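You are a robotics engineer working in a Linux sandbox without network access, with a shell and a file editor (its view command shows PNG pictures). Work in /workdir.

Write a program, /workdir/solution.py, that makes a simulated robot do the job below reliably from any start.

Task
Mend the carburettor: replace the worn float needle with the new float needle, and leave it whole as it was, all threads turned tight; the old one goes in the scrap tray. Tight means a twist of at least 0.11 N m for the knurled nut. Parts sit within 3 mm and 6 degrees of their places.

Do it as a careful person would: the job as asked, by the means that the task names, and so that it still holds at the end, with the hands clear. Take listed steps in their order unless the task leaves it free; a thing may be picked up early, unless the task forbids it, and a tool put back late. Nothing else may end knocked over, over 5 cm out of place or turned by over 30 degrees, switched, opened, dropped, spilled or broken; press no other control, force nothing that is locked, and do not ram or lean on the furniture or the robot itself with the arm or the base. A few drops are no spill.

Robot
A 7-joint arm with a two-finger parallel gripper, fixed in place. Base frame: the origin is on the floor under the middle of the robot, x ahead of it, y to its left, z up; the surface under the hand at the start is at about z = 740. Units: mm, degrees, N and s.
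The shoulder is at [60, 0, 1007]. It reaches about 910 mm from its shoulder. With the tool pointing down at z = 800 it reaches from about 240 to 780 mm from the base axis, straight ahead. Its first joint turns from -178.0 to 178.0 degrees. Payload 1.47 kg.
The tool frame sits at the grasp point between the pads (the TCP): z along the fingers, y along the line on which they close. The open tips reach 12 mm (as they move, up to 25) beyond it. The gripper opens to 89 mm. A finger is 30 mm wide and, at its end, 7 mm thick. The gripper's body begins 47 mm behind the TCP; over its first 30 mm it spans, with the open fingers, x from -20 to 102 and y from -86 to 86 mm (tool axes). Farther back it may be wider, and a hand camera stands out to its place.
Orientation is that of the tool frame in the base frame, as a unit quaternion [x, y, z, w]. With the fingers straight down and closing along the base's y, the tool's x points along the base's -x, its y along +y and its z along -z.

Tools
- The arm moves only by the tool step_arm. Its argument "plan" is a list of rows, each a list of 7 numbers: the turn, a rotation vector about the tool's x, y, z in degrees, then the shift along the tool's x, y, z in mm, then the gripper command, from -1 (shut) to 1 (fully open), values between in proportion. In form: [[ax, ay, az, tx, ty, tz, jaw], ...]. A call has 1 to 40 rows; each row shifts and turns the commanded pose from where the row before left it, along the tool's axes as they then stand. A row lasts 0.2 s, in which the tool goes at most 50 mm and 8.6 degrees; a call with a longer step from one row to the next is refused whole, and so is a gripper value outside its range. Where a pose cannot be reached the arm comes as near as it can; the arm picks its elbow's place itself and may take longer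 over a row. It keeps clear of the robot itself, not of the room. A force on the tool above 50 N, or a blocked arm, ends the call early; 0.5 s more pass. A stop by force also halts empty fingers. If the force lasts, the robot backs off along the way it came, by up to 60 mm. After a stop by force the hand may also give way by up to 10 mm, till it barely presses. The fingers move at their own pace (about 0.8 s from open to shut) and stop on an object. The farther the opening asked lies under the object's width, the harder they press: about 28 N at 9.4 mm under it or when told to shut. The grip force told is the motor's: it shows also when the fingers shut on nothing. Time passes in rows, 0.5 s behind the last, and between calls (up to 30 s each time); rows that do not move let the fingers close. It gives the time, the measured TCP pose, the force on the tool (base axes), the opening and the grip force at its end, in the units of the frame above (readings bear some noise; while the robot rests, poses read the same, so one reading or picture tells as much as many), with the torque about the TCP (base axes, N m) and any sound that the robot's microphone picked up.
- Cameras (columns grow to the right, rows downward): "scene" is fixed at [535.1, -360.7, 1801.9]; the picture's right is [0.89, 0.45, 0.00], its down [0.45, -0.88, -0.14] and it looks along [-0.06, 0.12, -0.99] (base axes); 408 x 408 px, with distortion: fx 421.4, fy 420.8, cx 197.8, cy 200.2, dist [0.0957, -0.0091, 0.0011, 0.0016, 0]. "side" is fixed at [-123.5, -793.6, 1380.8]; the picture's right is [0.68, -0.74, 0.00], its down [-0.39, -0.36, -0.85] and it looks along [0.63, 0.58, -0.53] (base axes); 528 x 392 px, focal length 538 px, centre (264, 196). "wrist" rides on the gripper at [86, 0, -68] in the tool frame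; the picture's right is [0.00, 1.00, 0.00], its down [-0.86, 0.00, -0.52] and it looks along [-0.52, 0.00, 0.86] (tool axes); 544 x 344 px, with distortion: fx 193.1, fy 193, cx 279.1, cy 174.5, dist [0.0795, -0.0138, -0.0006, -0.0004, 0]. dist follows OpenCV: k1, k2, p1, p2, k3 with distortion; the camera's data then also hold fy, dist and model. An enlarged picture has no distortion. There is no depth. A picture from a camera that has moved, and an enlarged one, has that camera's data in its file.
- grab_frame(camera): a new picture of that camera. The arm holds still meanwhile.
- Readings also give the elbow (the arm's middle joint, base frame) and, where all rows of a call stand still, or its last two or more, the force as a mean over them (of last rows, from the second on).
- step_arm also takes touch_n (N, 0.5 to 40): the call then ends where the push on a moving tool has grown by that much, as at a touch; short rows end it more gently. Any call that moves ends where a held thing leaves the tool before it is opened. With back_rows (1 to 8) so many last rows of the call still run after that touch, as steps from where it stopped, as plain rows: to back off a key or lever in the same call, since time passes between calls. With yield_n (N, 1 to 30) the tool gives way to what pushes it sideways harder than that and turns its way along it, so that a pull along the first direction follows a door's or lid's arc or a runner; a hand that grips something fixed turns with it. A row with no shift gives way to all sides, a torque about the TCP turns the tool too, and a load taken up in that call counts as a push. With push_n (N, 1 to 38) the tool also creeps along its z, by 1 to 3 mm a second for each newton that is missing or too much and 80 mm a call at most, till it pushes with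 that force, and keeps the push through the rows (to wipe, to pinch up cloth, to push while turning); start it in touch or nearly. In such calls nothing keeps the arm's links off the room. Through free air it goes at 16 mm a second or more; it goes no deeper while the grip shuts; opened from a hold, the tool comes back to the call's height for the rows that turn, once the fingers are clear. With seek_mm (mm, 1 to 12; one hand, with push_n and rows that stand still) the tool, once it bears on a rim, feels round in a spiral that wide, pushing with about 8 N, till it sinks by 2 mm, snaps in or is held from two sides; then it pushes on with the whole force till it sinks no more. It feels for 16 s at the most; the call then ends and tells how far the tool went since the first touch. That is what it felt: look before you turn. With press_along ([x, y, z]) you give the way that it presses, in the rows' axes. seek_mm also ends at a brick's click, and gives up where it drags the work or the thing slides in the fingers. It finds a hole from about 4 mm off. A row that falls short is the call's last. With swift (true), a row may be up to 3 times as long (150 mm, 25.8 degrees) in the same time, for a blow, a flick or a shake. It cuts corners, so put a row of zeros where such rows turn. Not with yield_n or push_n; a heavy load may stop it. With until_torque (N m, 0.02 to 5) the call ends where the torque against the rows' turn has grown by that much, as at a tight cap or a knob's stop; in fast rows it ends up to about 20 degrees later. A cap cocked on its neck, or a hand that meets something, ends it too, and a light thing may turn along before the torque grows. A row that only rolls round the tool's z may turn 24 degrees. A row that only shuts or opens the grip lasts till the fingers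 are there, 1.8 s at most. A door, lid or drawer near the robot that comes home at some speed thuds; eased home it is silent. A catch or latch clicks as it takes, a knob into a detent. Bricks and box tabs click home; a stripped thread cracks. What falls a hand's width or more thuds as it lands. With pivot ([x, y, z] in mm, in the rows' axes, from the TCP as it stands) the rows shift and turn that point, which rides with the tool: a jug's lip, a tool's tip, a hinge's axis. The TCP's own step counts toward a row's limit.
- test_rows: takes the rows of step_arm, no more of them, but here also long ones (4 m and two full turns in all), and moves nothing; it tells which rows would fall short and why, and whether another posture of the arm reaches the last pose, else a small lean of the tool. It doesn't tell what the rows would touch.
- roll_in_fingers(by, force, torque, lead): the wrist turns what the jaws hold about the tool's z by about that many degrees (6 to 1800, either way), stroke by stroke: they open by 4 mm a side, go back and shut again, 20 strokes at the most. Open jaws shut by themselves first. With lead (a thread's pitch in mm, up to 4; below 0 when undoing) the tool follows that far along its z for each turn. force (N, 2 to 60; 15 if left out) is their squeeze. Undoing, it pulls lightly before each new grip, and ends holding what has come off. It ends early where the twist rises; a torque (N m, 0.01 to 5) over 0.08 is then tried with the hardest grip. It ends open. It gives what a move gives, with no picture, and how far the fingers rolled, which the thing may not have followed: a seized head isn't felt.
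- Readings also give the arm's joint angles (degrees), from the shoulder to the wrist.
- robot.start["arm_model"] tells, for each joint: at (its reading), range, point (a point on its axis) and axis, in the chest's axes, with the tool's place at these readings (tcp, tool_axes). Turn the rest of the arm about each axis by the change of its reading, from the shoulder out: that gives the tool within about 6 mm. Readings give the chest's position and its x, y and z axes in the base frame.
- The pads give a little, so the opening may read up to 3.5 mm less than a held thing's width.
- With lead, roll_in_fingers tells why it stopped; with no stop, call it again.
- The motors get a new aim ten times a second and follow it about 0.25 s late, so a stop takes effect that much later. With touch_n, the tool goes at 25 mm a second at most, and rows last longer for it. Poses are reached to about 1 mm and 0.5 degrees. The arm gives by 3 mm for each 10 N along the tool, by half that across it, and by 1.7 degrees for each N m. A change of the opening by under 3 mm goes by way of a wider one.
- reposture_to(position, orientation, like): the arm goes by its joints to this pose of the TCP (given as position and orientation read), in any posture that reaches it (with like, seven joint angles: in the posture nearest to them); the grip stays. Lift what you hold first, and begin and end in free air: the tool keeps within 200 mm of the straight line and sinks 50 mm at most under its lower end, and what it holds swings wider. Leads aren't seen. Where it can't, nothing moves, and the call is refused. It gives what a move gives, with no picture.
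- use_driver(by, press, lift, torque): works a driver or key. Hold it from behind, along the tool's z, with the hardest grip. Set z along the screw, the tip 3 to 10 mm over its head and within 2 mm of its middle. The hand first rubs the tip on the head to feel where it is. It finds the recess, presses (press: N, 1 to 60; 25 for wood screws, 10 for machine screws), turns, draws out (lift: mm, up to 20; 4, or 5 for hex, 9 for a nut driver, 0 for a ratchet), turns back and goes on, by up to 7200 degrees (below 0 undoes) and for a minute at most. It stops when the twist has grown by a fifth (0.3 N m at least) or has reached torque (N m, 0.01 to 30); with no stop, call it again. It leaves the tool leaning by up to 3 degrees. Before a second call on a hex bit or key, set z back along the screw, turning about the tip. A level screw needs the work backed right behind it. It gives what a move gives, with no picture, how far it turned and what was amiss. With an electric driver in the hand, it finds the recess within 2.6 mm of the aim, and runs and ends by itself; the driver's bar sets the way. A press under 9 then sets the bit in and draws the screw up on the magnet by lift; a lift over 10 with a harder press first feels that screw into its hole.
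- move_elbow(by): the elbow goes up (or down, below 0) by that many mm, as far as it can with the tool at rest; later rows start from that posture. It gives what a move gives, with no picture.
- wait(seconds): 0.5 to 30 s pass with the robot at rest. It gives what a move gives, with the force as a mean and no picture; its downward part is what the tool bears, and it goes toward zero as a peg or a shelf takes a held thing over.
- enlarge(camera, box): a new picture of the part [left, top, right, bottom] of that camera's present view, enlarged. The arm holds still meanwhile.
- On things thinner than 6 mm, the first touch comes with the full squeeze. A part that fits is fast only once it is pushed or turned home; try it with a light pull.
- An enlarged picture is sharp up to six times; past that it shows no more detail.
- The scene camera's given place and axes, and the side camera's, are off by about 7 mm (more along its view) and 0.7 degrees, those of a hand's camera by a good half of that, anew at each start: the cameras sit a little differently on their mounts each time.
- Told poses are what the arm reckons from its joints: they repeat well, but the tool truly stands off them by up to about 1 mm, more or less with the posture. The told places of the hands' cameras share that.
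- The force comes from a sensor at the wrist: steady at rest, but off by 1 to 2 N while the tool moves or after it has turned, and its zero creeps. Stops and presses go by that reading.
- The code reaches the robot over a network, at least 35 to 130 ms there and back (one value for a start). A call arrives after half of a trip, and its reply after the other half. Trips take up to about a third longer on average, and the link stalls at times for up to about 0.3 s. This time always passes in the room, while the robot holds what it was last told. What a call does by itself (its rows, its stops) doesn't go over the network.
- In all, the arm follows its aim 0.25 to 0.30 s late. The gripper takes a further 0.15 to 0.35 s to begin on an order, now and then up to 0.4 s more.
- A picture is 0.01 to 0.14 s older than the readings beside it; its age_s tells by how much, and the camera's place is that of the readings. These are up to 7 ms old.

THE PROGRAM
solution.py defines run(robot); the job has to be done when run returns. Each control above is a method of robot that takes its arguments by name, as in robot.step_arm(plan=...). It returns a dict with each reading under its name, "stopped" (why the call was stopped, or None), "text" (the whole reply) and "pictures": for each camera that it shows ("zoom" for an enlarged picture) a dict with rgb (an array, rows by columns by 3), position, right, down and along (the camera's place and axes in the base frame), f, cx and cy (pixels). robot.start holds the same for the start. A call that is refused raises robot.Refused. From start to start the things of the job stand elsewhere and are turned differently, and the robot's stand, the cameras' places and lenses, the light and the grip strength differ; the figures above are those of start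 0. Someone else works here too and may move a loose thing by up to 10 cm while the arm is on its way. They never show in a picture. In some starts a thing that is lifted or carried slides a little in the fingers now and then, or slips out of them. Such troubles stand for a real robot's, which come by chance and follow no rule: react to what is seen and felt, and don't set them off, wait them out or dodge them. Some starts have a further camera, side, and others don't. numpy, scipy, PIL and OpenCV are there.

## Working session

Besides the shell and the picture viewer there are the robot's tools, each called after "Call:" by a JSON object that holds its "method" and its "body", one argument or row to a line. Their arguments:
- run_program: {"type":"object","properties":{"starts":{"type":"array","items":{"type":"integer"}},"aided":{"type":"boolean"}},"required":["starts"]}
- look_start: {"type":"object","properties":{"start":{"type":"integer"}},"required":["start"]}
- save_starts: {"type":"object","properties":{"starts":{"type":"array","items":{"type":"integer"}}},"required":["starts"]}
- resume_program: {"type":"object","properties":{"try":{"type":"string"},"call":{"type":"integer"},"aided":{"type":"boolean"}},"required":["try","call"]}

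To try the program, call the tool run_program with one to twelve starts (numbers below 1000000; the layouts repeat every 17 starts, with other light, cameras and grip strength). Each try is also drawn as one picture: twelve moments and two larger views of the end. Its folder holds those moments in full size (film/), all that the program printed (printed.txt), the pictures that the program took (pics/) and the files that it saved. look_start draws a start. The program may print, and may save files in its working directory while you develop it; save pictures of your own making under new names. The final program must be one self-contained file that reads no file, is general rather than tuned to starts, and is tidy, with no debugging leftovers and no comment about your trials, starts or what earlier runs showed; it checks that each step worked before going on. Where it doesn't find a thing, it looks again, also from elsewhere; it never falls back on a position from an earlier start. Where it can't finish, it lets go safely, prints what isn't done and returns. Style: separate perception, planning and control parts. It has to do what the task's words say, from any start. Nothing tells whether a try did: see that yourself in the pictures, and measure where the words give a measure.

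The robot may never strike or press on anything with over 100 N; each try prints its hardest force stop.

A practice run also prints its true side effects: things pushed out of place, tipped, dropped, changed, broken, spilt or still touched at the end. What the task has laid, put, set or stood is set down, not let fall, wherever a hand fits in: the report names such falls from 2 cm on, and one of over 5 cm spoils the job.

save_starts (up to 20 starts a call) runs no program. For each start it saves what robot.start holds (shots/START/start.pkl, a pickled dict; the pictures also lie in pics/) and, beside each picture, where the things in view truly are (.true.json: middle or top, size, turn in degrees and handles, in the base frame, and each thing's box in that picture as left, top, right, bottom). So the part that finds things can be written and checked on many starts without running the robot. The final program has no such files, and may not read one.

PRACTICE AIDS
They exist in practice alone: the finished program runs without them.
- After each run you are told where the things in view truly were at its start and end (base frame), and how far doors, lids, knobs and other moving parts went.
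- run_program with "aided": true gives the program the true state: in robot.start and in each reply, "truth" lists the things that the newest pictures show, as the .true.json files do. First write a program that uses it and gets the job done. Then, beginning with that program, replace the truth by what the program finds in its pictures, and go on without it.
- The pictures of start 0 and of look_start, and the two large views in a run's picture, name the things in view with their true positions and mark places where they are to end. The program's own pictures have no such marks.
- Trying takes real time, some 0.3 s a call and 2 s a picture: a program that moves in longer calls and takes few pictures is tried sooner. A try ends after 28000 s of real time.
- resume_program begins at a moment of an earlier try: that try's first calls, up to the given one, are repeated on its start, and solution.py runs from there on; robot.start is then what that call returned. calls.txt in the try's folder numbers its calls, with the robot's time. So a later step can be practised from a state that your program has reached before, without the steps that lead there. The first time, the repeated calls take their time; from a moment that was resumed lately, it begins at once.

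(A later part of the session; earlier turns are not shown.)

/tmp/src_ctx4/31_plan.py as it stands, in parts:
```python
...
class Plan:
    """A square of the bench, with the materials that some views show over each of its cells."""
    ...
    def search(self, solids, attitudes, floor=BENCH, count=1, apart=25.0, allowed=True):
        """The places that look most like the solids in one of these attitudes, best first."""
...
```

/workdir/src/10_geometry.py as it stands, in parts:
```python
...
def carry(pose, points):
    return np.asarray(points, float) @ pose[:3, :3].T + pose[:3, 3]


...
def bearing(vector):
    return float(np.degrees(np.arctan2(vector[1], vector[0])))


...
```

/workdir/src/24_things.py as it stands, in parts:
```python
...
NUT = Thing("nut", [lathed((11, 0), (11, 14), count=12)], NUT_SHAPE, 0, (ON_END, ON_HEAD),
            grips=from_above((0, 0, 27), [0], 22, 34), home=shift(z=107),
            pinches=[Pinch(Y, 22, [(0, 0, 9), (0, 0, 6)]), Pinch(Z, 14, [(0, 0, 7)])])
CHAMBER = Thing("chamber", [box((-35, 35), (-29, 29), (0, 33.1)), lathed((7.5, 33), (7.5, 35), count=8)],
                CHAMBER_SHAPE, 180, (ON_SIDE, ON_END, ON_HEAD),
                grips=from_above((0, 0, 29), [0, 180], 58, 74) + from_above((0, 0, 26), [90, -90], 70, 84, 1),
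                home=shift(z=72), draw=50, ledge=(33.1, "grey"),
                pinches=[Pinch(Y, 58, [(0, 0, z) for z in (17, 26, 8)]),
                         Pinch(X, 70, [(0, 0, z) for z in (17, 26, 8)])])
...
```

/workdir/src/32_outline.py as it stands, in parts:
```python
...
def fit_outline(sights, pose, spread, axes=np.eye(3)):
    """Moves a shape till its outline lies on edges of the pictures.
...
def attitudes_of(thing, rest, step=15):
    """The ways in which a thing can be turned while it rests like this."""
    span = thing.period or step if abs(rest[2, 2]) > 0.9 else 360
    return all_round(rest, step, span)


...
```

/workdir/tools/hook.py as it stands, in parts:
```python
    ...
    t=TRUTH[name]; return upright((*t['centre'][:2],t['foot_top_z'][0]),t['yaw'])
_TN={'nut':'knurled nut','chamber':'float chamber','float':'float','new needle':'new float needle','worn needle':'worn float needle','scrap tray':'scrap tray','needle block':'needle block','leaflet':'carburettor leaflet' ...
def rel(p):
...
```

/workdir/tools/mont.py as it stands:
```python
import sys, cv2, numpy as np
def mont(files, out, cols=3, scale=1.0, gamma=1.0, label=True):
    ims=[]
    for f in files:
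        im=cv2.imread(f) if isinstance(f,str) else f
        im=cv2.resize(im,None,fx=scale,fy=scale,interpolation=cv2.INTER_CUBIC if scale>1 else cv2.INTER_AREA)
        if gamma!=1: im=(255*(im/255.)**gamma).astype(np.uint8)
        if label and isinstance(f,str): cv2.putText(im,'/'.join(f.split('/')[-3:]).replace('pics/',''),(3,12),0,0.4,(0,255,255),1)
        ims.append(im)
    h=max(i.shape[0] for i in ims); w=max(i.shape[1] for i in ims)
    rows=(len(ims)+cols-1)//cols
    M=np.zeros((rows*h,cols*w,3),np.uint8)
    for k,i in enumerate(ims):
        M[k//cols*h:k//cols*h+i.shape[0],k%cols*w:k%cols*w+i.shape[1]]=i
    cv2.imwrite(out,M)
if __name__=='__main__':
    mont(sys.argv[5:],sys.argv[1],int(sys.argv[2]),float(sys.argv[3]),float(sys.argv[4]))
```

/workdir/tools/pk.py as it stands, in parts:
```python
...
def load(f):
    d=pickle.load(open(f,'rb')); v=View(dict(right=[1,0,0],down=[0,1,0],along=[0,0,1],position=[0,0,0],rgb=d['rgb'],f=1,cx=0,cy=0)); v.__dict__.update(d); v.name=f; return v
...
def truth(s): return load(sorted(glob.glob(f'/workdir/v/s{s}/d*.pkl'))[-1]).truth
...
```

View /workdir/v/a.png

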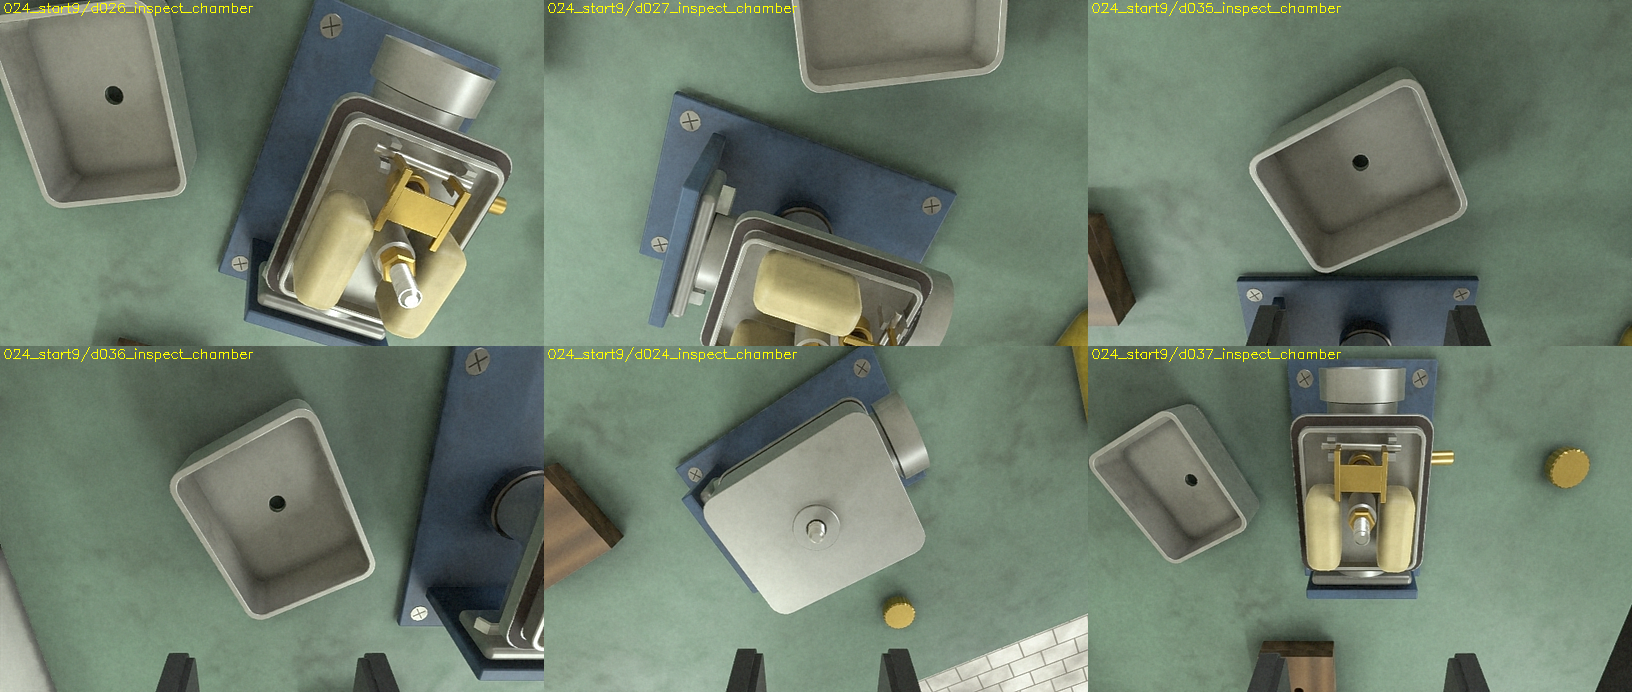

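```bash
cd /workdir && grep -n "nut\|STOP\|RAISE\|recover" runs/024_start16/said.txt | cut -c1-200 | head -90
```

```text
7:[38 t69] confirm nut 0.66 [  0.1   0.4 107.7] y-0 up1.00 err [-0.9 -0.3  0.3] d019
9:[106 t204] step_arm STOPPED: stopped in row 12: the held thing left the tool; the commanded pose is now the measured one
10:[106 t204] RAISE in try_travel Mishap('the arm stopped: stopped in row 12: the held thing left the tool; the commanded pose is now the measured one')
11:[108 t206] recover done
12:[112 t213] recognise nut 0.54 [ -24.8 -124.8    0.2] y43 up1.00 err [-1.8 -3.5 -4.3] d021
44:[249 t472] recognise nut 0.51 [ -26.1 -123.3    0.2] y46 up1.00 err [-1.7 -1.6 -4.2] d056
45:[254 t482] take nut yaw 1 tilt 0 op 22.4
46:[256 t489] pose_in_hand nut 0.57 shift [ 0.   0.  -1.3] rot 0.0 err [ 0.3  0.6 -2.3] d058
47:[259 t494] lower nut [  0.   0. 113.] y166 up1.00 yaw 166 tilt 0 short 2.4
48:[263 t499] lower nut [ -1.3   0.3 113. ] y166 up1.00 yaw 166 tilt 0 short 2.1
49:[265 t503] RAISE in start_thread Mishap('the nut has not taken the thread')
50:[267 t509] RAISE in recover Mishap('the nut has slipped')
51:[269 t511] recover done
52:[273 t517] recognise nut 0.54 [ -29.8 -122.3    0.2] y45 up1.00 err [-3.6  0.8 -4.3] d059
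53:[278 t528] take nut yaw 30 tilt 0 op 16.8
54:[279 t528] step_arm STOPPED: stopped in row 3: the held thing left the tool; the commanded pose is now the measured one
55:[279 t528] RAISE in try_travel Mishap('the arm stopped: stopped in row 3: the held thing left the tool; the commanded pose is now the measured one')
56:[281 t531] recover done
57:[285 t538] recognise nut 0.54 [ -29.7 -121.6    0.2] y48 up1.00 err [-4.1 -0.8 -4.2] d061
58:[289 t546] RAISE in take Mishap('the fingers have not closed on the nut')
59:[291 t549] recover done
60:[295 t556] recognise nut 0.54 [ -32.7 -123.1    0.3] y51 up1.00 err [-4.2 -0.8 -4.2] d063
61:[300 t565] take nut yaw 36 tilt 0 op 21.6
62:[302 t571] pose_in_hand nut 0.71 shift [ 3.3  0.  -3.4] rot -0.0 err [-0.1 -1.1 -1.3] d065
63:[305 t576] lower nut [  0.   0. 113.] y166 up1.00 yaw 166 tilt 0 short 5.6
64:[308 t579] lower nut [ -1.3   0.3 113. ] y166 up1.00 yaw 166 tilt 0 short 5.4
65:[311 t582] lower nut [  1.3  -0.3 113. ] y166 up1.00 yaw 166 tilt 0 short 5.5
66:[314 t585] lower nut [  0.3   1.3 113. ] y166 up1.00 yaw 166 tilt 0 short 5.2
67:[317 t589] lower nut [ -0.3  -1.3 113. ] y166 up1.00 yaw 166 tilt 0 short 5.3
68:[320 t592] lower nut [ -2.5   0.6 113. ] y166 up1.00 yaw 166 tilt 0 short 5.3
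69:[323 t595] lower nut [  2.5  -0.6 113. ] y166 up1.00 yaw 166 tilt 0 short 5.4
70:[324 t596] RAISE in start_thread Mishap('the nut does not go into its place')
71:[327 t601] pose_in_hand nut 0.72 shift [-0. -0. -0.] rot 0.0 err [-0.5 -1.6 -1. ] d066
72:[329 t605] lower nut [ -30.  -120.     0.2] y135 up1.00 yaw 135 tilt 0 short 3.3
73:[331 t608] recover done
74:[335 t614] recognise nut 0.52 [ -27.2 -119.8    0.3] y42 up1.00 err [-2.  -3.3 -4.2] d067
75:[339 t623] RAISE in take Mishap('the fingers have not closed on the nut')
76:[341 t625] recover done
77:[345 t631] recognise nut 0.51 [ -26.9 -123.9    0.2] y42 up1.00 err [-2.7 -3.4 -4.2] d069
78:[350 t641] take nut yaw 117 tilt 0 op 21.6
79:[352 t645] pose_in_hand nut 0.72 shift [ 2.6 -0.  -2.5] rot -0.0 err [-0.7 -0.7 -0.6] d071
80:[356 t651] lower nut [  0.   0. 113.] y166 up1.00 yaw 166 tilt 0 short 5.1
81:[360 t655] lower nut [ -1.3   0.3 113. ] y166 up1.00 yaw 166 tilt 0 short 5.1
82:[363 t658] lower nut [  1.3  -0.3 113. ] y166 up1.00 yaw 166 tilt 0 short 5.4
83:[366 t661] lower nut [  0.3   1.3 113. ] y166 up1.00 yaw 166 tilt 0 short 5.0
84:[369 t665] lower nut [ -0.3  -1.3 113. ] y166 up1.00 yaw 166 tilt 0 short 5.2
85:[373 t670] lower nut [ -2.5   0.6 113. ] y166 up1.00 yaw 166 tilt 0 short 5.3
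86:[376 t674] lower nut [  2.5  -0.6 113. ] y166 up1.00 yaw 166 tilt 0 short 5.3
87:[377 t675] RAISE in start_thread Mishap('the nut does not go into its place')
88:[380 t680] pose_in_hand nut 0.71 shift [-0.   0.   0.1] rot 0.0 err [-0.9 -0.8 -1.2] d072
89:[382 t684] lower nut [ -30.  -120.     0.2] y135 up1.00 yaw 135 tilt 0 short 3.2
90:[384 t686] recover done
91:[388 t692] recognise nut 0.53 [ -28.8 -122.4    0.2] y42 up1.00 err [-2.  -3.  -4.3] d073
92:[392 t701] RAISE in take Mishap('the fingers have not closed on the nut')
93:[394 t703] recover done
94:[398 t710] recognise nut 0.51 [ -28.6 -125.6    0.3] y39 up1.00 err [-2.2 -3.4 -4.2] d075
95:[403 t719] take nut yaw 114 tilt 0 op 21.9
96:[405 t723] pose_in_hand nut 0.70 shift [ 2.4 -0.  -3.5] rot 0.0 err [-0.4 -0.  -1.1] d077
97:[408 t728] lower nut [  0.   0. 113.] y166 up1.00 yaw 166 tilt 0 short 5.3
98:[411 t731] lower nut [ -1.3   0.3 113. ] y166 up1.00 yaw 166 tilt 0 short 5.4
99:[415 t735] lower nut [  1.3  -0.3 113. ] y166 up1.00 yaw 166 tilt 0 short 5.3
100:[418 t738] lower nut [  0.3   1.3 113. ] y166 up1.00 yaw 166 tilt 0 short 5.3
101:[421 t742] lower nut [ -0.3  -1.3 113. ] y166 up1.00 yaw 166 tilt 0 short 5.4
102:[424 t745] lower nut [ -2.5   0.7 113. ] y166 up1.00 yaw 166 tilt 0 short 5.2
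103:[427 t748] lower nut [  2.5  -0.7 113. ] y166 up1.00 yaw 166 tilt 0 short 5.3
104:[428 t749] RAISE in start_thread Mishap('the nut does not go into its place')
105:[430 t754] step_arm STOPPED: stopped in row 11: the held thing left the tool; the commanded pose is now the measured one
106:[430 t754] RAISE in try_travel Mishap('the arm stopped: stopped in row 11: the held thing left the tool; the commanded pose is now the measured one')
107:[432 t756] recover done
108:[436 t763] recognise nut 0.00   d078
110:[444 t768] spot nut 0.19 [-20.8  99.7  11.2] y-105 up0.00 | 0.13 [37.8 99.5 11.2] y-75 up0.00 | 0.12 [60.8 65.1 11.2] y135 up0.00
111:[448 t781] confirm nut 0.13 [  2.7  -1.2 107.7] y-0 up1.00 err [1835.8 2121.7  843.3] d087
112:[448 t781] recognise nut 0.36 [ 13.9  41.3 105.1] y51 up1.00 err [1873.7 2144.1  840.6] d087
113:[452 t788] recognise nut 0.28 [ 0.7 81.7 72. ] y45 up1.00 err [1892.8 2182.   807.5] d089
114:[456 t796] recognise nut 0.00   d091
115:[460 t803] recognise nut 0.00   d093
116:[464 t811] recognise nut 0.28 [  8.1  78.9 105.1] y47 up1.00 err [1896.1 2174.8  840.6] d095
118:[472 t817] spot nut 0.15 [-13.4  59.1  11.2] y135 up0.00 | 0.11 [ 32.2 135.7  11.2] y75 up0.00 | 0.10 [43.9 73.2  0.2] y45 up1.00
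120:[482 t826] spot nut 0.10 [ 31.3 144.4   0.2] y45 up1.00 | 0.09 [ 10.2 -44.8  11.2] y165 up0.00 | 0.08 [ -2.7 146.5  11.2] y15 up0.00
122:[490 t833] spot nut 0.09 [ 27.  -52.8  11.2] y15 up0.00 | 0.09 [33.6 68.5 11.2] y15 up0.00 | 0.09 [-44.2  62.6  11.2] y15 up0.00
124:[498 t840] spot nut 0.20 [-16.6  71.2  11.2] y-105 up0.00 | 0.15 [-30.6 148.5   0.2] y45 up1.00 | 0.12 [37.  73.9 11.2] y-15 up0.00
126:[506 t848] spot nut 0.36 [43.  47.5 11.2] y105 up0.00 | 0.18 [-20.9  85.6  14.2] y-135 up-1.00 | 0.08 [ 6.3 89.4 14.2] y-135 up-1.00
127:[512 t869] recognise nut 0.28 [ 8.5 63.5  0.2] y45 up1.00 err [1885.5 2163.6  735.7] d132
```

```bash
cd /workdir && R=runs/024_start16; python3 tools/pk.py v/a.png 4 0.8 $R/d021* $R/d022* $R/d056* $R/d057* $R/d058* $R/d063* $R/d065* $R/d066*; grep -n "^10[0-9] \|^43[0-2] " $R/log.txt | cut -c1-260
```

```text
95:100 t191 step_arm set_opening<regrip<undo<g n1 {} p[558.1 295.6 879.7] a[120.9   0. ] F[0.  0.1 0. ] T[-0.01, 0.0, 0.0] op34.0 g0 j[ 26.5 -81.2] 
96:101 t194 step_arm follow<roll<regrip<undo n11 {} p[558.1 295.4 879.5] a[-59.3  -0.1] F[ 0.4 -0.2  0. ] T[0.02, 0.05, 0.0] op34.0 g0 j[-2.8 89. ] 
97:102 t196 step_arm set_opening<squeeze<regrip<undo n1 {} p[558.3 295.9 879.5] a[-58.7  -0.1] F[1.9 1.1 0.1] T[0.03, -0.02, -0.01] op21.6 g27 j[-2.7 88.4] 
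98:103 t198 step_arm follow<roll<undo<g n11 {} p[557.8 296.9 879.8] a[121.4   0.1] F[ 0.   2.8 -0.1] T[0.07, -0.01, 0.0] op21.6 g28 j[ 26.7 -81.5] 
99:104 t200 step_arm follow<feel<holds_fast<undo n4 {'touch_n': 4.0} p[558.1 295.7 883.4] a[121.    0.1] F[ 0.1  0.1 -0.3] T[-0.01, 0.03, 0.0] op21.6 g28 j[ 26.6 -81.3] 
100:105 t201 step_arm follow<go<lift<undo n3 {} p[557.9 295.6 908.1] a[121.    0.1] F[ 0.  -0.1 -0.5] T[0.02, 0.0, -0.01] op21.6 g28 j[ 27.1 -81.9] 
102:106 t204 step_arm follow<go<try_travel<g n14 {} p[450.6 231.3 815.6] a[90.4 -0.2] F[-0.9 -1.3 -2.4] T[0.12, -0.1, 0.02] op9.5 g0 j[ 24.8 -53.7] stopped in row 12: the held thing left the tool; the commanded pose is now the measured one
105:107 t205 step_arm set_opening<release<recover<g n1 {} p[452.2 232.3 818.3] a[90.4 -0.1] F[0.4 0.  0. ] T[0.01, 0.05, 0.01] op9.5 g0 j[ 24.8 -53.8] 
106:108 t206 step_arm follow<go<release<recover n3 {} p[451.8 232.3 848.5] a[90.4 -0.1] F[-0.1  0.  -0.2] T[-0.01, -0.01, 0.0] op9.5 g0 j[ 25.7 -56. ] 
108:109 t208 step_arm follow<go<try_travel<g n8 {} p[451.  200.1 839.9] a[90.4 -0. ] F[ 0.1 -0.2  0. ] T[0.03, 0.01, 0.01] op9.5 g0 j[ 24.3 -60.4] 
536:430 t754 step_arm follow<go<try_travel<g n15 {} p[451.3 229.8 870.6] a[90.2 -0.5] F[-0.6 -0.9 -3.9] T[0.12, -0.02, 0.01] op9.2 g0 j[ 14.5 -58.5] stopped in row 11: the held thing left the tool; the commanded pose is now the measured one
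539:431 t754 step_arm set_opening<release<recover<g n1 {} p[452.9 230.1 874.9] a[90.  -0.1] F[ 0.2 -0.4  0. ] T[0.05, 0.03, 0.0] op9.2 g0 j[ 14.5 -58.5] 
540:432 t756 step_arm follow<go<release<recover n3 {} p[452.7 230.1 904.7] a[90.  -0.1] F[ 0.2 -0.3  0.2] T[0.05, 0.01, 0.0] op9.2 g0 j[ 14.6 -59.3] 
```

View /workdir/v/a.png

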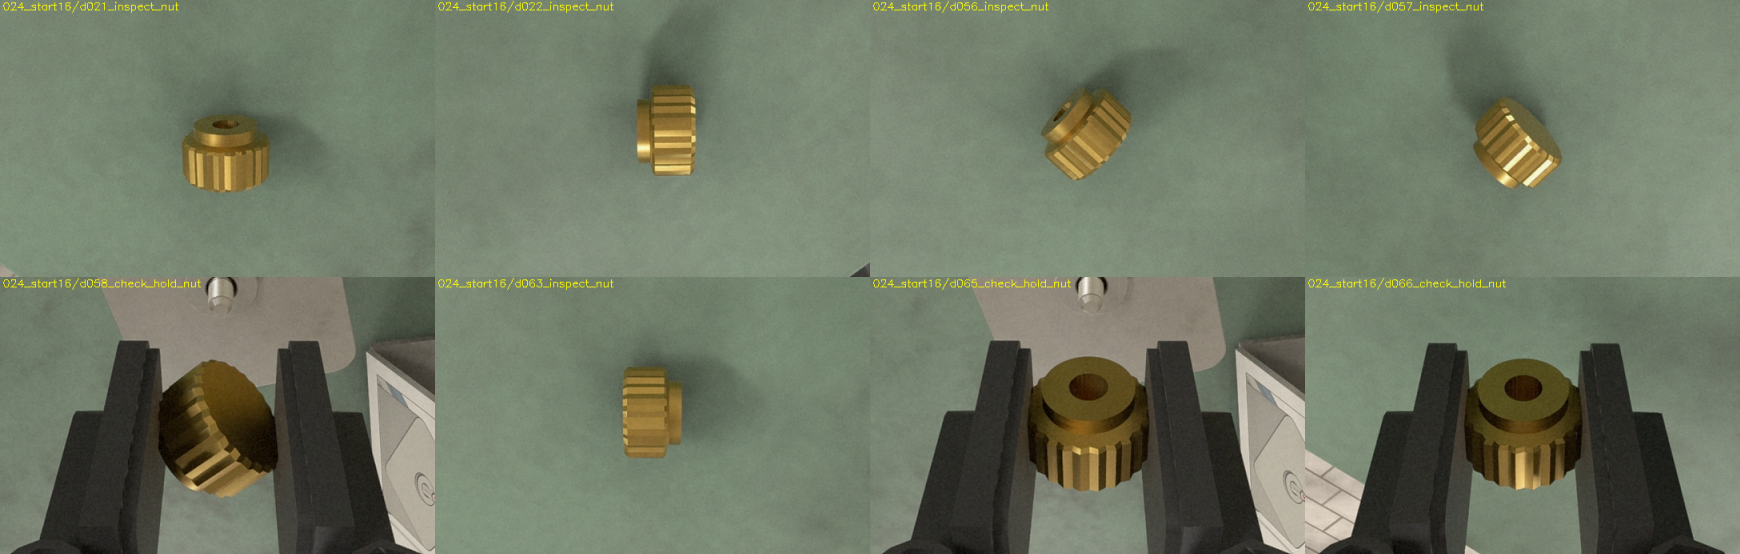

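```bash
cd /workdir && cat src/31_plan.py src/30_perception.py; ls tools; cat tools/rooms.py; head -30 tools/t22.py
```

```text
# ---- Searching the bench, seen from straight above ---------------------------------------------------

Match = namedtuple("Match", "pose score")


class Plan:
    """A square of the bench, with the materials that some views show over each of its cells."""

    def __init__(self, views, centre, radius, cell, ground="bench"):
        ticks = np.arange(-radius, radius + cell / 2, cell)
        self.views, self.cell, self.ground = views, cell, ground
        self.grid = np.stack(np.meshgrid(centre[0] + ticks, centre[1] + ticks), -1)
        self.levels = {}

    def points(self, height):
        return np.dstack([self.grid, np.full(self.grid.shape[:2], height)])

    def layer(self, material, height):
        """How much the cells look like the material at this height; zero where no view shows them."""
        height = round(height / self.cell) * self.cell
        if height not in self.levels:
            total, count = 0.0, 0
            for view in self.views:
                pixels = view.project(self.points(height))
                seen = (view.shows(pixels) & ~view.lookup(view.hidden, pixels))[..., None]
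                total, count = total + seen * view.lookup(view.materials, pixels), count + seen
            self.levels[height] = (total / np.maximum(count, 1)).astype(np.float32)
        return self.levels[height][..., list(TINTS).index(material)]

    def stencil(self, outlines, half):
        """The cells round the origin that the outlines cover."""
        image = np.zeros((8 * half + 4,) * 2, np.uint8)
        for corners in outlines:
            cells = np.rint(8 * (4 * (corners[:, :2] / self.cell + half) + 1.5)).astype(np.int32)
            cv2.fillConvexPoly(image, cv2.convexHull(cells), 255, shift=3)
        return cv2.resize(image, (2 * half + 1,) * 2, interpolation=cv2.INTER_AREA).astype(np.float32) / 255

    def mean_under(self, stencil, layer):
        return cv2.filter2D(layer, -1, stencil / stencil.sum(), borderType=cv2.BORDER_CONSTANT)

    def likeness(self, solids, floor):
        """For each cell, how much it looks as if the solids stood there, with free ground round them."""
        solids = sorted((solid for solid in solids if solid.material), key=lambda solid: -solid.corners[:, 2].max())
        if not solids:
            return np.zeros(self.grid.shape[:2])
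        extent = max(np.abs(solid.corners[:, :2]).max() for solid in solids)
        band = int(np.ceil(np.clip(extent / 3, 4, 14) / self.cell))
        half = int(extent / self.cell) + band + 2
        brush = cv2.getStructuringElement(cv2.MORPH_ELLIPSE, (2 * band + 1,) * 2)
        covered, scores = self.stencil([], half), []
        for material in dict.fromkeys(solid.material for solid in solids):
            own = [solid.corners for solid in solids if solid.material == material]
            inside = self.stencil(own, half)
            shown = inside * (1 - covered)
            if shown.sum() > 0.2 * inside.sum():
                layer = self.layer(material, floor + own[0][:, 2].max())
                scores.append(self.mean_under(shown, layer)
                              - self.mean_under(cv2.dilate(inside, brush) - inside, layer))
            covered = np.maximum(covered, inside)
        free = self.mean_under(cv2.dilate(covered, brush) - covered, self.layer(self.ground, floor))
        return np.maximum(np.mean(scores, 0), 0) * (0.4 + 0.6 * free)

    def search(self, solids, attitudes, floor=BENCH, count=1, apart=25.0, allowed=True):
        """The places that look most like the solids in one of these attitudes, best first."""
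        maps = np.array([self.likeness(moved(attitude, solids), floor) for attitude in attitudes])
        best, matches = maps.max(0) * allowed, []
        for _ in range(count):
            cell = np.unravel_index(best.argmax(), best.shape)
            attitude = attitudes[maps[:, cell[0], cell[1]].argmax()]
            matches.append(Match(shift(*self.grid[cell], floor) @ attitude, float(best[cell])))
            best = best * (np.linalg.norm(self.grid - self.grid[cell], axis=2) > apart)
        return matches

    def bench(self):
        """The bench as a strip: a pose on its middle line with y toward the wall, and its half width."""
        green = (self.layer("bench", BENCH) > 0.7).astype(np.uint8)
        cells = self.points(BENCH)[cv2.morphologyEx(green, cv2.MORPH_OPEN, np.ones((5, 5), np.uint8)) > 0]
        if not len(cells):
            raise Trouble("the bench is not to be seen")
        middle = cells.mean(0)
        frames = [upright(middle, bearing(middle) + yaw) for yaw in np.arange(-180.0, 0.0)]
        spans = [np.percentile((cells - middle) @ frame[:3, 1], (0.2, 99.8)) for frame in frames]
        frame, span = min(zip(frames, spans), key=lambda pair: np.ptp(pair[1]))
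        return frame @ shift(y=span.mean()), np.ptp(span) / 2

    def footprint(self, corners, attitudes, allowed):
        """Where a big thing stands of which only the near edges show: free bench ends at its outline."""
        half = int(np.linalg.norm(corners[:, :2], axis=1).max() / self.cell) + 5
        brush, free, maps = np.ones((7, 7), np.uint8), self.layer("bench", BENCH), []
        for attitude in attitudes:
            inside = self.stencil([carry(attitude, corners)], half)
            maps.append(self.mean_under(cv2.dilate(inside, brush) - inside, free) - self.mean_under(inside, free)
                        - self.mean_under(inside - cv2.erode(inside, brush), free))
        maps = np.array(maps) * allowed
        index, *cell = np.unravel_index(maps.argmax(), maps.shape)
        return Match(shift(*self.grid[tuple(cell)], BENCH) @ attitudes[index], float(maps.max()))


def all_round(rest=np.eye(4), step=15, span=360):
    return [turn("z", yaw) @ rest for yaw in np.arange(0, span, step)]


# ======================================================================================================
# Perception
# ======================================================================================================

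class View:
    """One picture, with the pose of the camera that took it."""

    def __init__(self, picture, pose=None):
        axes = np.column_stack([picture["right"], picture["down"], picture["along"]])
        self.pose = rigid(axes, picture["position"]) if pose is None else pose
        self.rgb = np.asarray(picture["rgb"])
        self.size = np.array(self.rgb.shape[1::-1])
        self.focal = np.array([picture["f"], picture.get("fy", picture["f"])])
        self.centre = np.array([picture["cx"], picture["cy"]]) - 0.5
        self.dist = np.array(picture.get("dist", np.zeros(5)), float)
        self.hand, self.opening = None, None

    def project(self, points):
        local = (np.asarray(points, float) - self.pose[:3, 3]) @ self.pose[:3, :3]
        depth = np.maximum(local[..., 2], 1e-3)
        x, y = np.clip(local[..., 0] / depth, -2, 2), np.clip(local[..., 1] / depth, -1.5, 1.5)
        k1, k2, p1, p2, _ = self.dist
        r2 = x * x + y * y
        radial = 1 + k1 * r2 + k2 * r2 * r2
        return self.centre + self.focal * np.stack([x * radial + 2 * p1 * x * y + p2 * (r2 + 2 * x * x),
                                                    y * radial + 2 * p2 * x * y + p1 * (r2 + 2 * y * y)], -1)

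    def shows(self, pixels, border=0):
        return ((pixels >= border) & (pixels <= self.size - 1 - border)).all(-1)

    def lookup(self, image, pixels):
        """The image's values at these pixels."""
        at = np.clip(np.rint(pixels).astype(int), 0, self.size - 1)
        return image[at[..., 1], at[..., 0]]

    def mask(self, outlines, grow=0):
        """The pixels inside the convex hulls of these sets of pixels."""
        image = np.zeros(self.size[::-1], np.uint8)
        for pixels in outlines:
            cv2.fillConvexPoly(image, cv2.convexHull(np.rint(8 * pixels).astype(np.int32)), 1, shift=3)
        return cv2.dilate(image, np.ones((2 * grow + 1,) * 2, np.uint8)) > 0

    @cached_property
    def logs(self):
        """Logarithms of the colours: light and shade add the same to all three."""
        return np.log(cv2.GaussianBlur(self.rgb.astype(np.float32), (0, 0), 0.7) + 6)

    @cached_property
    def materials(self):
        """For each pixel, how much its tint looks like each material's; the bench gives the colour cast."""
        tints = self.logs[..., ::2] - self.logs[..., 1:2]
        sample, cast = tints[::4, ::4].reshape(-1, 2), np.array(BENCH_TINT)
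        for radius in (0.12, 0.09, 0.07, 0.05):
            near = sample[np.linalg.norm(sample - cast, axis=1) < radius]
            cast = (near.sum(0) + 0.02 * len(sample) * cast) / (len(near) + 0.02 * len(sample))
        gaps = np.linalg.norm(tints[:, :, None] - cast - np.array(list(TINTS.values())), axis=3)
        weights = np.exp(-gaps / 0.03) + 1e-30
        return (weights / weights.sum(2, keepdims=True)).astype(np.float32)

    @cached_property
    def hidden(self):
        """The pixels that the hand's own fingers cover."""
        if self.hand is None:
            return self.mask([])
        outlines = [self.project(carry(self.hand, solid.corners)) for solid in finger_shape(self.opening)]
        return self.mask(outlines, 3)

    def pixels_per_mm(self, point):
        return self.focal[0] / max((point - self.pose[:3, 3]) @ self.pose[:3, 2], 1.0)


class Eyes:
    """Takes pictures, and knows how the hand camera truly sits on the hand."""

    def __init__(self, robot, arm):
        self.robot, self.arm = robot, arm
        self.first = robot.start["pictures"]
        self.mount = inverse(arm.pose) @ View(self.first["wrist"]).pose

    def view_of(self, camera, picture):
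        if camera != "wrist":
            return View(picture)
        view = View(picture, self.arm.pose @ self.mount)
        view.hand, view.opening = self.arm.pose, self.arm.opening
        return view

    def picture(self, camera="wrist"):
        return self.view_of(camera, self.robot.grab_frame(camera=camera)["pictures"][camera])

    def close_up(self, point, radius, camera="wrist"):
        """An enlarged picture of what lies within `radius` of the point."""
        whole = self.view_of(camera, self.first[camera])
        corners = whole.project(point + radius * np.vstack([whole.pose[:3, :2].T, -whole.pose[:3, :2].T]))
        half = whole.size * np.clip(((corners.max(0) - corners.min(0)) / whole.size).max(), 1 / 6, 1) / 2
        centre = np.clip(whole.project(point), half, whole.size - half)
        window = [int(round(edge)) for edge in (*(centre - half), *(centre + half))]
        return self.view_of(camera, self.robot.enlarge(camera=camera, box=window)["pictures"]["zoom"])

    def calibrate(self):
        """Finds the hand camera's true place on the hand from its pictures of the fingers."""
        sights = []
        for opening in (8, 40, 70):
            self.arm.set_opening(opening)
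            view = self.close_up(carry(self.arm.pose, (5, 0, 12)), max(22, 0.36 * opening + 12))
            view.hand = None
            sights.append((view, moved(inverse(self.mount), finger_shape(self.arm.opening, DARK))))
        camera = sights[0][0].pose
        fit = fit_outline(sights, camera, (12, 12, 16, 0, 0, 0), camera[:3, :3])
        fit = fit_outline(sights, fit.pose, (1, 1, 1, 0.1, 0.1, 0.1), camera[:3, :3])
        if fit.support < 0.4:
            raise Mishap("the fingers do not show clearly")
        self.mount = self.mount @ inverse(fit.pose) @ camera


ba.py
dev.sh
devlib.py
ed.py
exp.sh
hook.py
hook2.py
lst.py
mk.sh
mont.py
orth.py
pk.py
plane.py
rep.py
rooms.py
t1.py
t10.py
t11.py
t12.py
t13.py
t14.py
t15.py
t16.py
t17.py
t18.py
t19.py
t2.py
t20.py
t21.py
t22.py
t23.py
t24.py
t3.py
t4.py
t5.py
t6.py
t7.py
t8.py
t9.py
t_kin.py
from pk import *
import time
ALL={t.name:t for t in (NUT,CHAMBER,FLOAT,NEW_NEEDLE,WORN_NEEDLE,CARB,BLOCK,TRAY,LEAFLET,WALL)}
def room_of(f):
    v=load(f); s=int(f.split('_start')[1].split('/')[0])
    st=pickle.load(open(f'/workdir/shots/{s%17}/start.pkl','rb'))
    r=Room(Kinematics(st)); r.floor=v.floor
    for n,p in v.poses.items():
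        if n in ALL: r.put(ALL[n],p,{'wall':10,'leaflet':6,'scrap tray':3,'needle block':3}.get(n,1))
    r.half_width=218; r.bench=v.poses['wall']@shift(y=-218)
    return r,v
def rel(r,p):
    q=inverse(r.poses[CARB])@p; return '%s y%.0f up%.2f'%(q[:3,3].round(0),yaw_of(q),q[2,2])
from rooms import *
import re
def pair(f):
    n=int(re.search(r'/d(\d+)',f).group(1)); return [load(f),load(glob.glob(f[:f.index('/d')]+'/d%03d_*'%(n+1))[0])]
for f,t,note in [('022_start3/d088',CHAMBER,'crooked'),('022_start3/d116',CHAMBER,'crooked'),('022_start3/d118',CHAMBER,'crooked'),('022_start3/d063',CHAMBER,'home'),('022_start3/d029',CHAMBER,'neg float'),('022_start0/d029',CHAMBER,'neg float'),('022_start6/d029',CHAMBER,'neg float'),('022_start3/d029',FLOAT,'home'),('022_start3/d063',FLOAT,'neg chamber'),('022_start3/d037',FLOAT,'neg empty'),('022_start6/d037',FLOAT,'neg empty')]:
    vs=pair(glob.glob('/workdir/runs/'+f+'*')[0]); C=vs[0].poses['carburettor']; t0=time.time()
    c=fit_outline([(view, against("grey", t.shape)) for view in vs], C@t.home, (3,3,2,3,3,3))
    r=askew(vs,t,C@t.home); q=inverse(C)@r.pose; tr=vs[0].truth.get('float chamber')
    print(f,t.name,note,'confirm %.2f askew %.2f'%(c.support,r.support),q[:3,3].round(1),'yaw %.0f tilt %.0f'%(yaw_of(q),np.degrees(np.arccos(q[2,2]))),(carry(r.pose,t.middle)-tr['centre']).round(1) if t is CHAMBER else '','%.1fs'%(time.time()-t0))
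```

```bash
cd /workdir && cat tools/pk.py | head -30; cat > tools/t25.py <<'E'
from rooms import *
import re,sys
def pair(f):
    n=int(re.search(r'/d(\d+)',f).group(1)); return [load(f),load(glob.glob(f[:f.index('/d')]+'/d%03d_*'%(n+1))[0])]
for f,t in [('024_start16/d021',NUT),('024_start16/d056',NUT),('024_start16/d063',NUT),('024_start9/d022',NUT),('024_start9/d035',CHAMBER)]:
    vs=pair(glob.glob('/workdir/runs/'+f+'*')[0]); v=vs[0]
    tr=v.truth[{'nut':'knurled nut','chamber':'float chamber'}[t.name]]; near=np.array(tr['centre'])
    plan=Plan(vs,near,22+2*t.radius,t.radius/22,'bench'); print(f,tr['centre'],tr['size'] if 'size' in tr else '',v.floor)
    for rest in t.rests:
        m=plan.search(t.shape,attitudes_of(t,rest),v.floor)[0]; s=2+t.radius/15
        fit=fit_outline([(w,t.shape) for w in vs],m.pose,(s,s,.2,0,0,10))
        print('  up %.0f match %.2f fit %.2f'%(rest[2,2],m.score,fit.support),(carry(m.pose,t.middle)-near).round(1),(carry(fit.pose,t.middle)-near).round(1),'yaw %.0f'%bearing(fit.pose[:3,2]))
E
python3 tools/t25.py
```

```text
import glob,pickle,sys,cv2,numpy as np
sys.path.insert(0,'/workdir/tools')
from mont import mont
exec(''.join(open(f).read() for f in sorted(glob.glob('/workdir/src/*.py'))))
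np.set_printoptions(precision=2,suppress=True,linewidth=200)
def load(f):
    d=pickle.load(open(f,'rb')); v=View(dict(right=[1,0,0],down=[0,1,0],along=[0,0,1],position=[0,0,0],rgb=d['rgb'],f=1,cx=0,cy=0)); v.__dict__.update(d); v.name=f; return v
def bgr(v,g=0.8,label=True):
    im=(255*(v.rgb[...,::-1]/255.)**g).astype(np.uint8)
    if label: cv2.putText(im,v.name.replace('/workdir/','').replace('runs/','').replace('.pkl',''),(3,12),0,0.45,(0,255,255),1)
    return im
def tpose(t): return upright((*t['centre'][:2],t['foot_top_z'][0]),t['yaw'])
def draw(v,solids,pose,im=None,col=(0,0,255),k=1):
    if im is None: im=cv2.resize(bgr(v),None,fx=k,fy=k,interpolation=cv2.INTER_CUBIC)
    r=rim_of(v,solids,pose,4)
    for p in r.pixels: cv2.circle(im,tuple(np.rint(((p+.5)*k-.5)*8).astype(int)),int(2*k+2),col,-1,cv2.LINE_AA,3)
    return im
def views(s,tag): return [load(f) for f in sorted(glob.glob(f'/workdir/v/s{s}/d*_{tag}.pkl'))]
def truth(s): return load(sorted(glob.glob(f'/workdir/v/s{s}/d*.pkl'))[-1]).truth
def carb_of(s):
    c=truth(s)['float chamber']; return upright((*c['centre'][:2],740),c['yaw'])
if __name__=='__main__':
    mont([bgr(load(f)) for f in sys.argv[4:]],sys.argv[1],int(sys.argv[2]),float(sys.argv[3]))
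024_start16/d021 [454.0, 229.0, 751.0] [22.0, 22.0, 14.0] 739.70909166053
  up 1 match 0.61 fit 0.46 [-1.3 -1.3 -4.3] [-1.9 -3.6 -4.3] yaw 0
  up 0 match 0.43 fit 0.66 [-0.1  1.1 -0.3] [-1.2 -0.7 -0.2] yaw -88
  up -1 match 0.61 fit 0.29 [-1.3 -2.4 -4.3] [-2.6 -3.2 -4.3] yaw -1
024_start16/d056 [454.0, 229.0, 751.0] [22.0, 22.0, 14.0] 739.70909166053
  up 1 match 0.53 fit 0.50 [-0.7 -1.8 -4.3] [-1.7 -1.7 -4.3] yaw 0
  up 0 match 0.45 fit 0.65 [ 1.7  1.1 -0.3] [-1.4 -0.5 -0.4] yaw -90
  up -1 match 0.51 fit 0.31 [-0.7 -1.3 -4.3] [-2.4 -0.8 -4.3] yaw -4
024_start16/d063 [452.0, 233.0, 751.0] [22.0, 22.0, 14.0] 739.70909166053
  up 1 match 0.62 fit 0.46 [-1.8 -0.7 -4.3] [-4.1 -0.9 -4.2] yaw 0
  up 0 match 0.44 fit 0.70 [ 0.5  2.3 -0.3] [-1.2 -0.7 -0.2] yaw 168
  up -1 match 0.61 fit 0.28 [-3.  -0.7 -4.3] [-4.1 -1.7 -4.3] yaw 1
024_start9/d022 [285.0, -235.0, 747.0] [22.0, 22.0, 14.0] 740.50909166053
  up 1 match 0.66 fit 0.66 [0.5 0.5 0.5] [0.1 0.1 0.4] yaw 0
  up 0 match 0.35 fit 0.45 [2.3 2.9 4.5] [-0.   1.7  4.5] yaw -83
  up -1 match 0.68 fit 0.41 [-0.7 -0.1  0.5] [-0.7 -0.2  0.6] yaw 1
024_start9/d035 [510.0, -226.0, 757.0] [70.0, 58.0, 35.0] 740.50909166053
  up 1 match 0.66 fit 0.64 [0.1 0.1 1. ] [-0.1 -0.2  2. ] yaw 0
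  up 0 match 0.35 fit 0.43 [ 6.8 -8.7 12.5] [ 6.8 -7.9 12.7] yaw -153
  up 0 match 0.34 fit 0.43 [13.4 -4.3 18.5] [10.3 -2.3 18.3] yaw 27
  up -1 match 0.67 fit 0.68 [0.1 0.1 1. ] [ 0.  -0.3  0.6] yaw 117
```

```bash
cd /workdir && python3 - <<'E'
import sys; sys.path.insert(0,'tools')
from pk import *
print(load('runs/024_start9/d035_inspect_chamber.pkl').truth['float chamber'])
print(load('runs/024_start16/d021_inspect_nut.pkl').truth['knurled nut'])
print(load('runs/024_start9/d022_inspect_nut.pkl').truth['knurled nut'])
E
cat tools/hook2.py; sed -n '70,200p' tools/hook.py; cat tools/exp.sh; du -sh runs; df -h /workdir | tail -1
```

```text
{'name': 'float chamber', 'centre': [510.0, -226.0, 757.0], 'size': [70.0, 58.0, 35.0], 'yaw': -64.0, 'tilt': 180, 'foot_top_z': [740.0, 775.0], 'at': 143}
{'name': 'knurled nut', 'centre': [454.0, 229.0, 751.0], 'size': [22.0, 22.0, 14.0], 'yaw': -179.0, 'tilt': 90, 'foot_top_z': [738.0, 764.0], 'at': 110}
{'name': 'knurled nut', 'centre': [285.0, -235.0, 747.0], 'size': [22.0, 22.0, 14.0], 'yaw': 92.0, 'tilt': 0, 'foot_top_z': [740.0, 754.0], 'at': 115}
_G=globals(); _last=[None]
def _fo(r,*a,**k): _last[0]=r
_wrap(_G,'fit_outline',_fo)
_wrap(Eyes,'calibrate',lambda r,s:'%.2f %s'%(_last[0].support,place_of(s.mount)))
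_wrap(Scout,'feel_floor',lambda r,s:'%.2f'%s.room.floor)
_wrap(Scout,'measure_carburettor',lambda r,s:'%.2f %s z%.1f'%(_last[0].support,terr(CHAMBER,s.room.poses[CHAMBER]),s.room.poses[CARB][2,3]))
_wrap(Scout,'spot',lambda r,s,t,c:t.name+' '+' | '.join('%.2f %s'%(m.score,rel(m.pose)) for m in r))
_wrap(_G,'recognise',lambda r,v,t,*a,**k:'%s %.2f %s %s %s'%(t.name,r.support,rel(r.pose) if r.pose is not None else '',terr(t,r.pose),v[0].name[:4]))
_wrap(_G,'confirm',lambda r,v,t,*a,**k:'%s %.2f %s %s %s'%(t.name,_last[0].support,rel(_last[0].pose),terr(t,_last[0].pose),v[0].name[:4]))
_wrap(_G,'askew',lambda r,v,t,*a,**k:'%s %.2f %s %s %s'%(t.name,r.support,rel(r.pose),terr(t,r.pose),v[0].name[:4]))
_wrap(_G,'has_plain_top',lambda r,*a:None if r else 'NO')
_wrap(Pilot,'try_travel',lambda r,*a,**k:None if r else 'NO WAY')
def _ha(p): q=inverse(JOB[0].room.poses[CARB])@p; return 'yaw %.0f tilt %.0f'%hand_angles(q)
_wrap(Handler,'take',lambda r,s,t,src,g:'%s %s op %.1f'%(t.name,_ha(src@g.frame),s.arm.opening))
def _hp(r,v,t,frame):
    q=inverse(r.pose); e=carry(q,t.middle)-carry(inverse(frame),t.middle)
    return '%s %.2f shift %s rot %.1f %s %s'%(t.name,r.support,e,Rotation.from_matrix((q@frame)[:3,:3]).as_rotvec(degrees=True)[1],terr(t,v.hand@q),v.name[:4])
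_wrap(_G,'pose_in_hand',_hp)
_wrap(Handler,'lower',lambda r,s,goal:'%s %s %s short %.1f'%(s.thing.name,rel(goal),_ha(goal@s.grip.frame),r))
_wrap(_G,'tip_astray',lambda r,v,p:'%.2f %s %s'%(r,terr(NEW_NEEDLE,p),v.name[:4]))
_wrap(Handler,'shove',lambda r,s,t,m:'SHOVE %s %s'%(_ha(m.start),m.way))
_wrap(Handler,'recover',lambda r,s:'done')
_wrap(Scout,'note_loose_furniture',lambda r,s:' '.join('%s %s'%(t.name,rel(s.room.poses[t])[:-7]) for t in r))
for _n in ('undo','do_up','start_thread'): _wrap(Wrench,_n,lambda r,s:'done range %.0f'%(s.high-s.low))
_wrap(Pilot,'travel',lambda *a:None)
_run=run
def run(robot):
    robot=spy(robot); _i=Job.__init__
    def init(s,r): _i(s,r); JOB[0]=s
    Job.__init__=init
    t0=_time.process_time()
    try: _run(robot)
    except Exception: say(_tb.format_exc()[-900:])
    say('END cpu %.0f j3max %.0f j7max %.0f'%(_time.process_time()-t0,*SPY[0].jm))
_st=Arm.settle
def _settle(s):
    e=inverse(s.aim)@s.pose; SPY[0].log.write('   # aim error %s %s\n'%(place_of(s.pose)-place_of(s.aim),Rotation.from_matrix(e[:3,:3]).as_rotvec(degrees=True))); _st(s)
Arm.settle=_settle
#!/bin/bash
# solution.py = src + hook + experiment on stdin
cd /workdir; cat src/*.py tools/hook.py - > solution.py; python3 -m py_compile solution.py
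2.2G	runs
/dev/vda        252G  3.7G   78G   5% /
```

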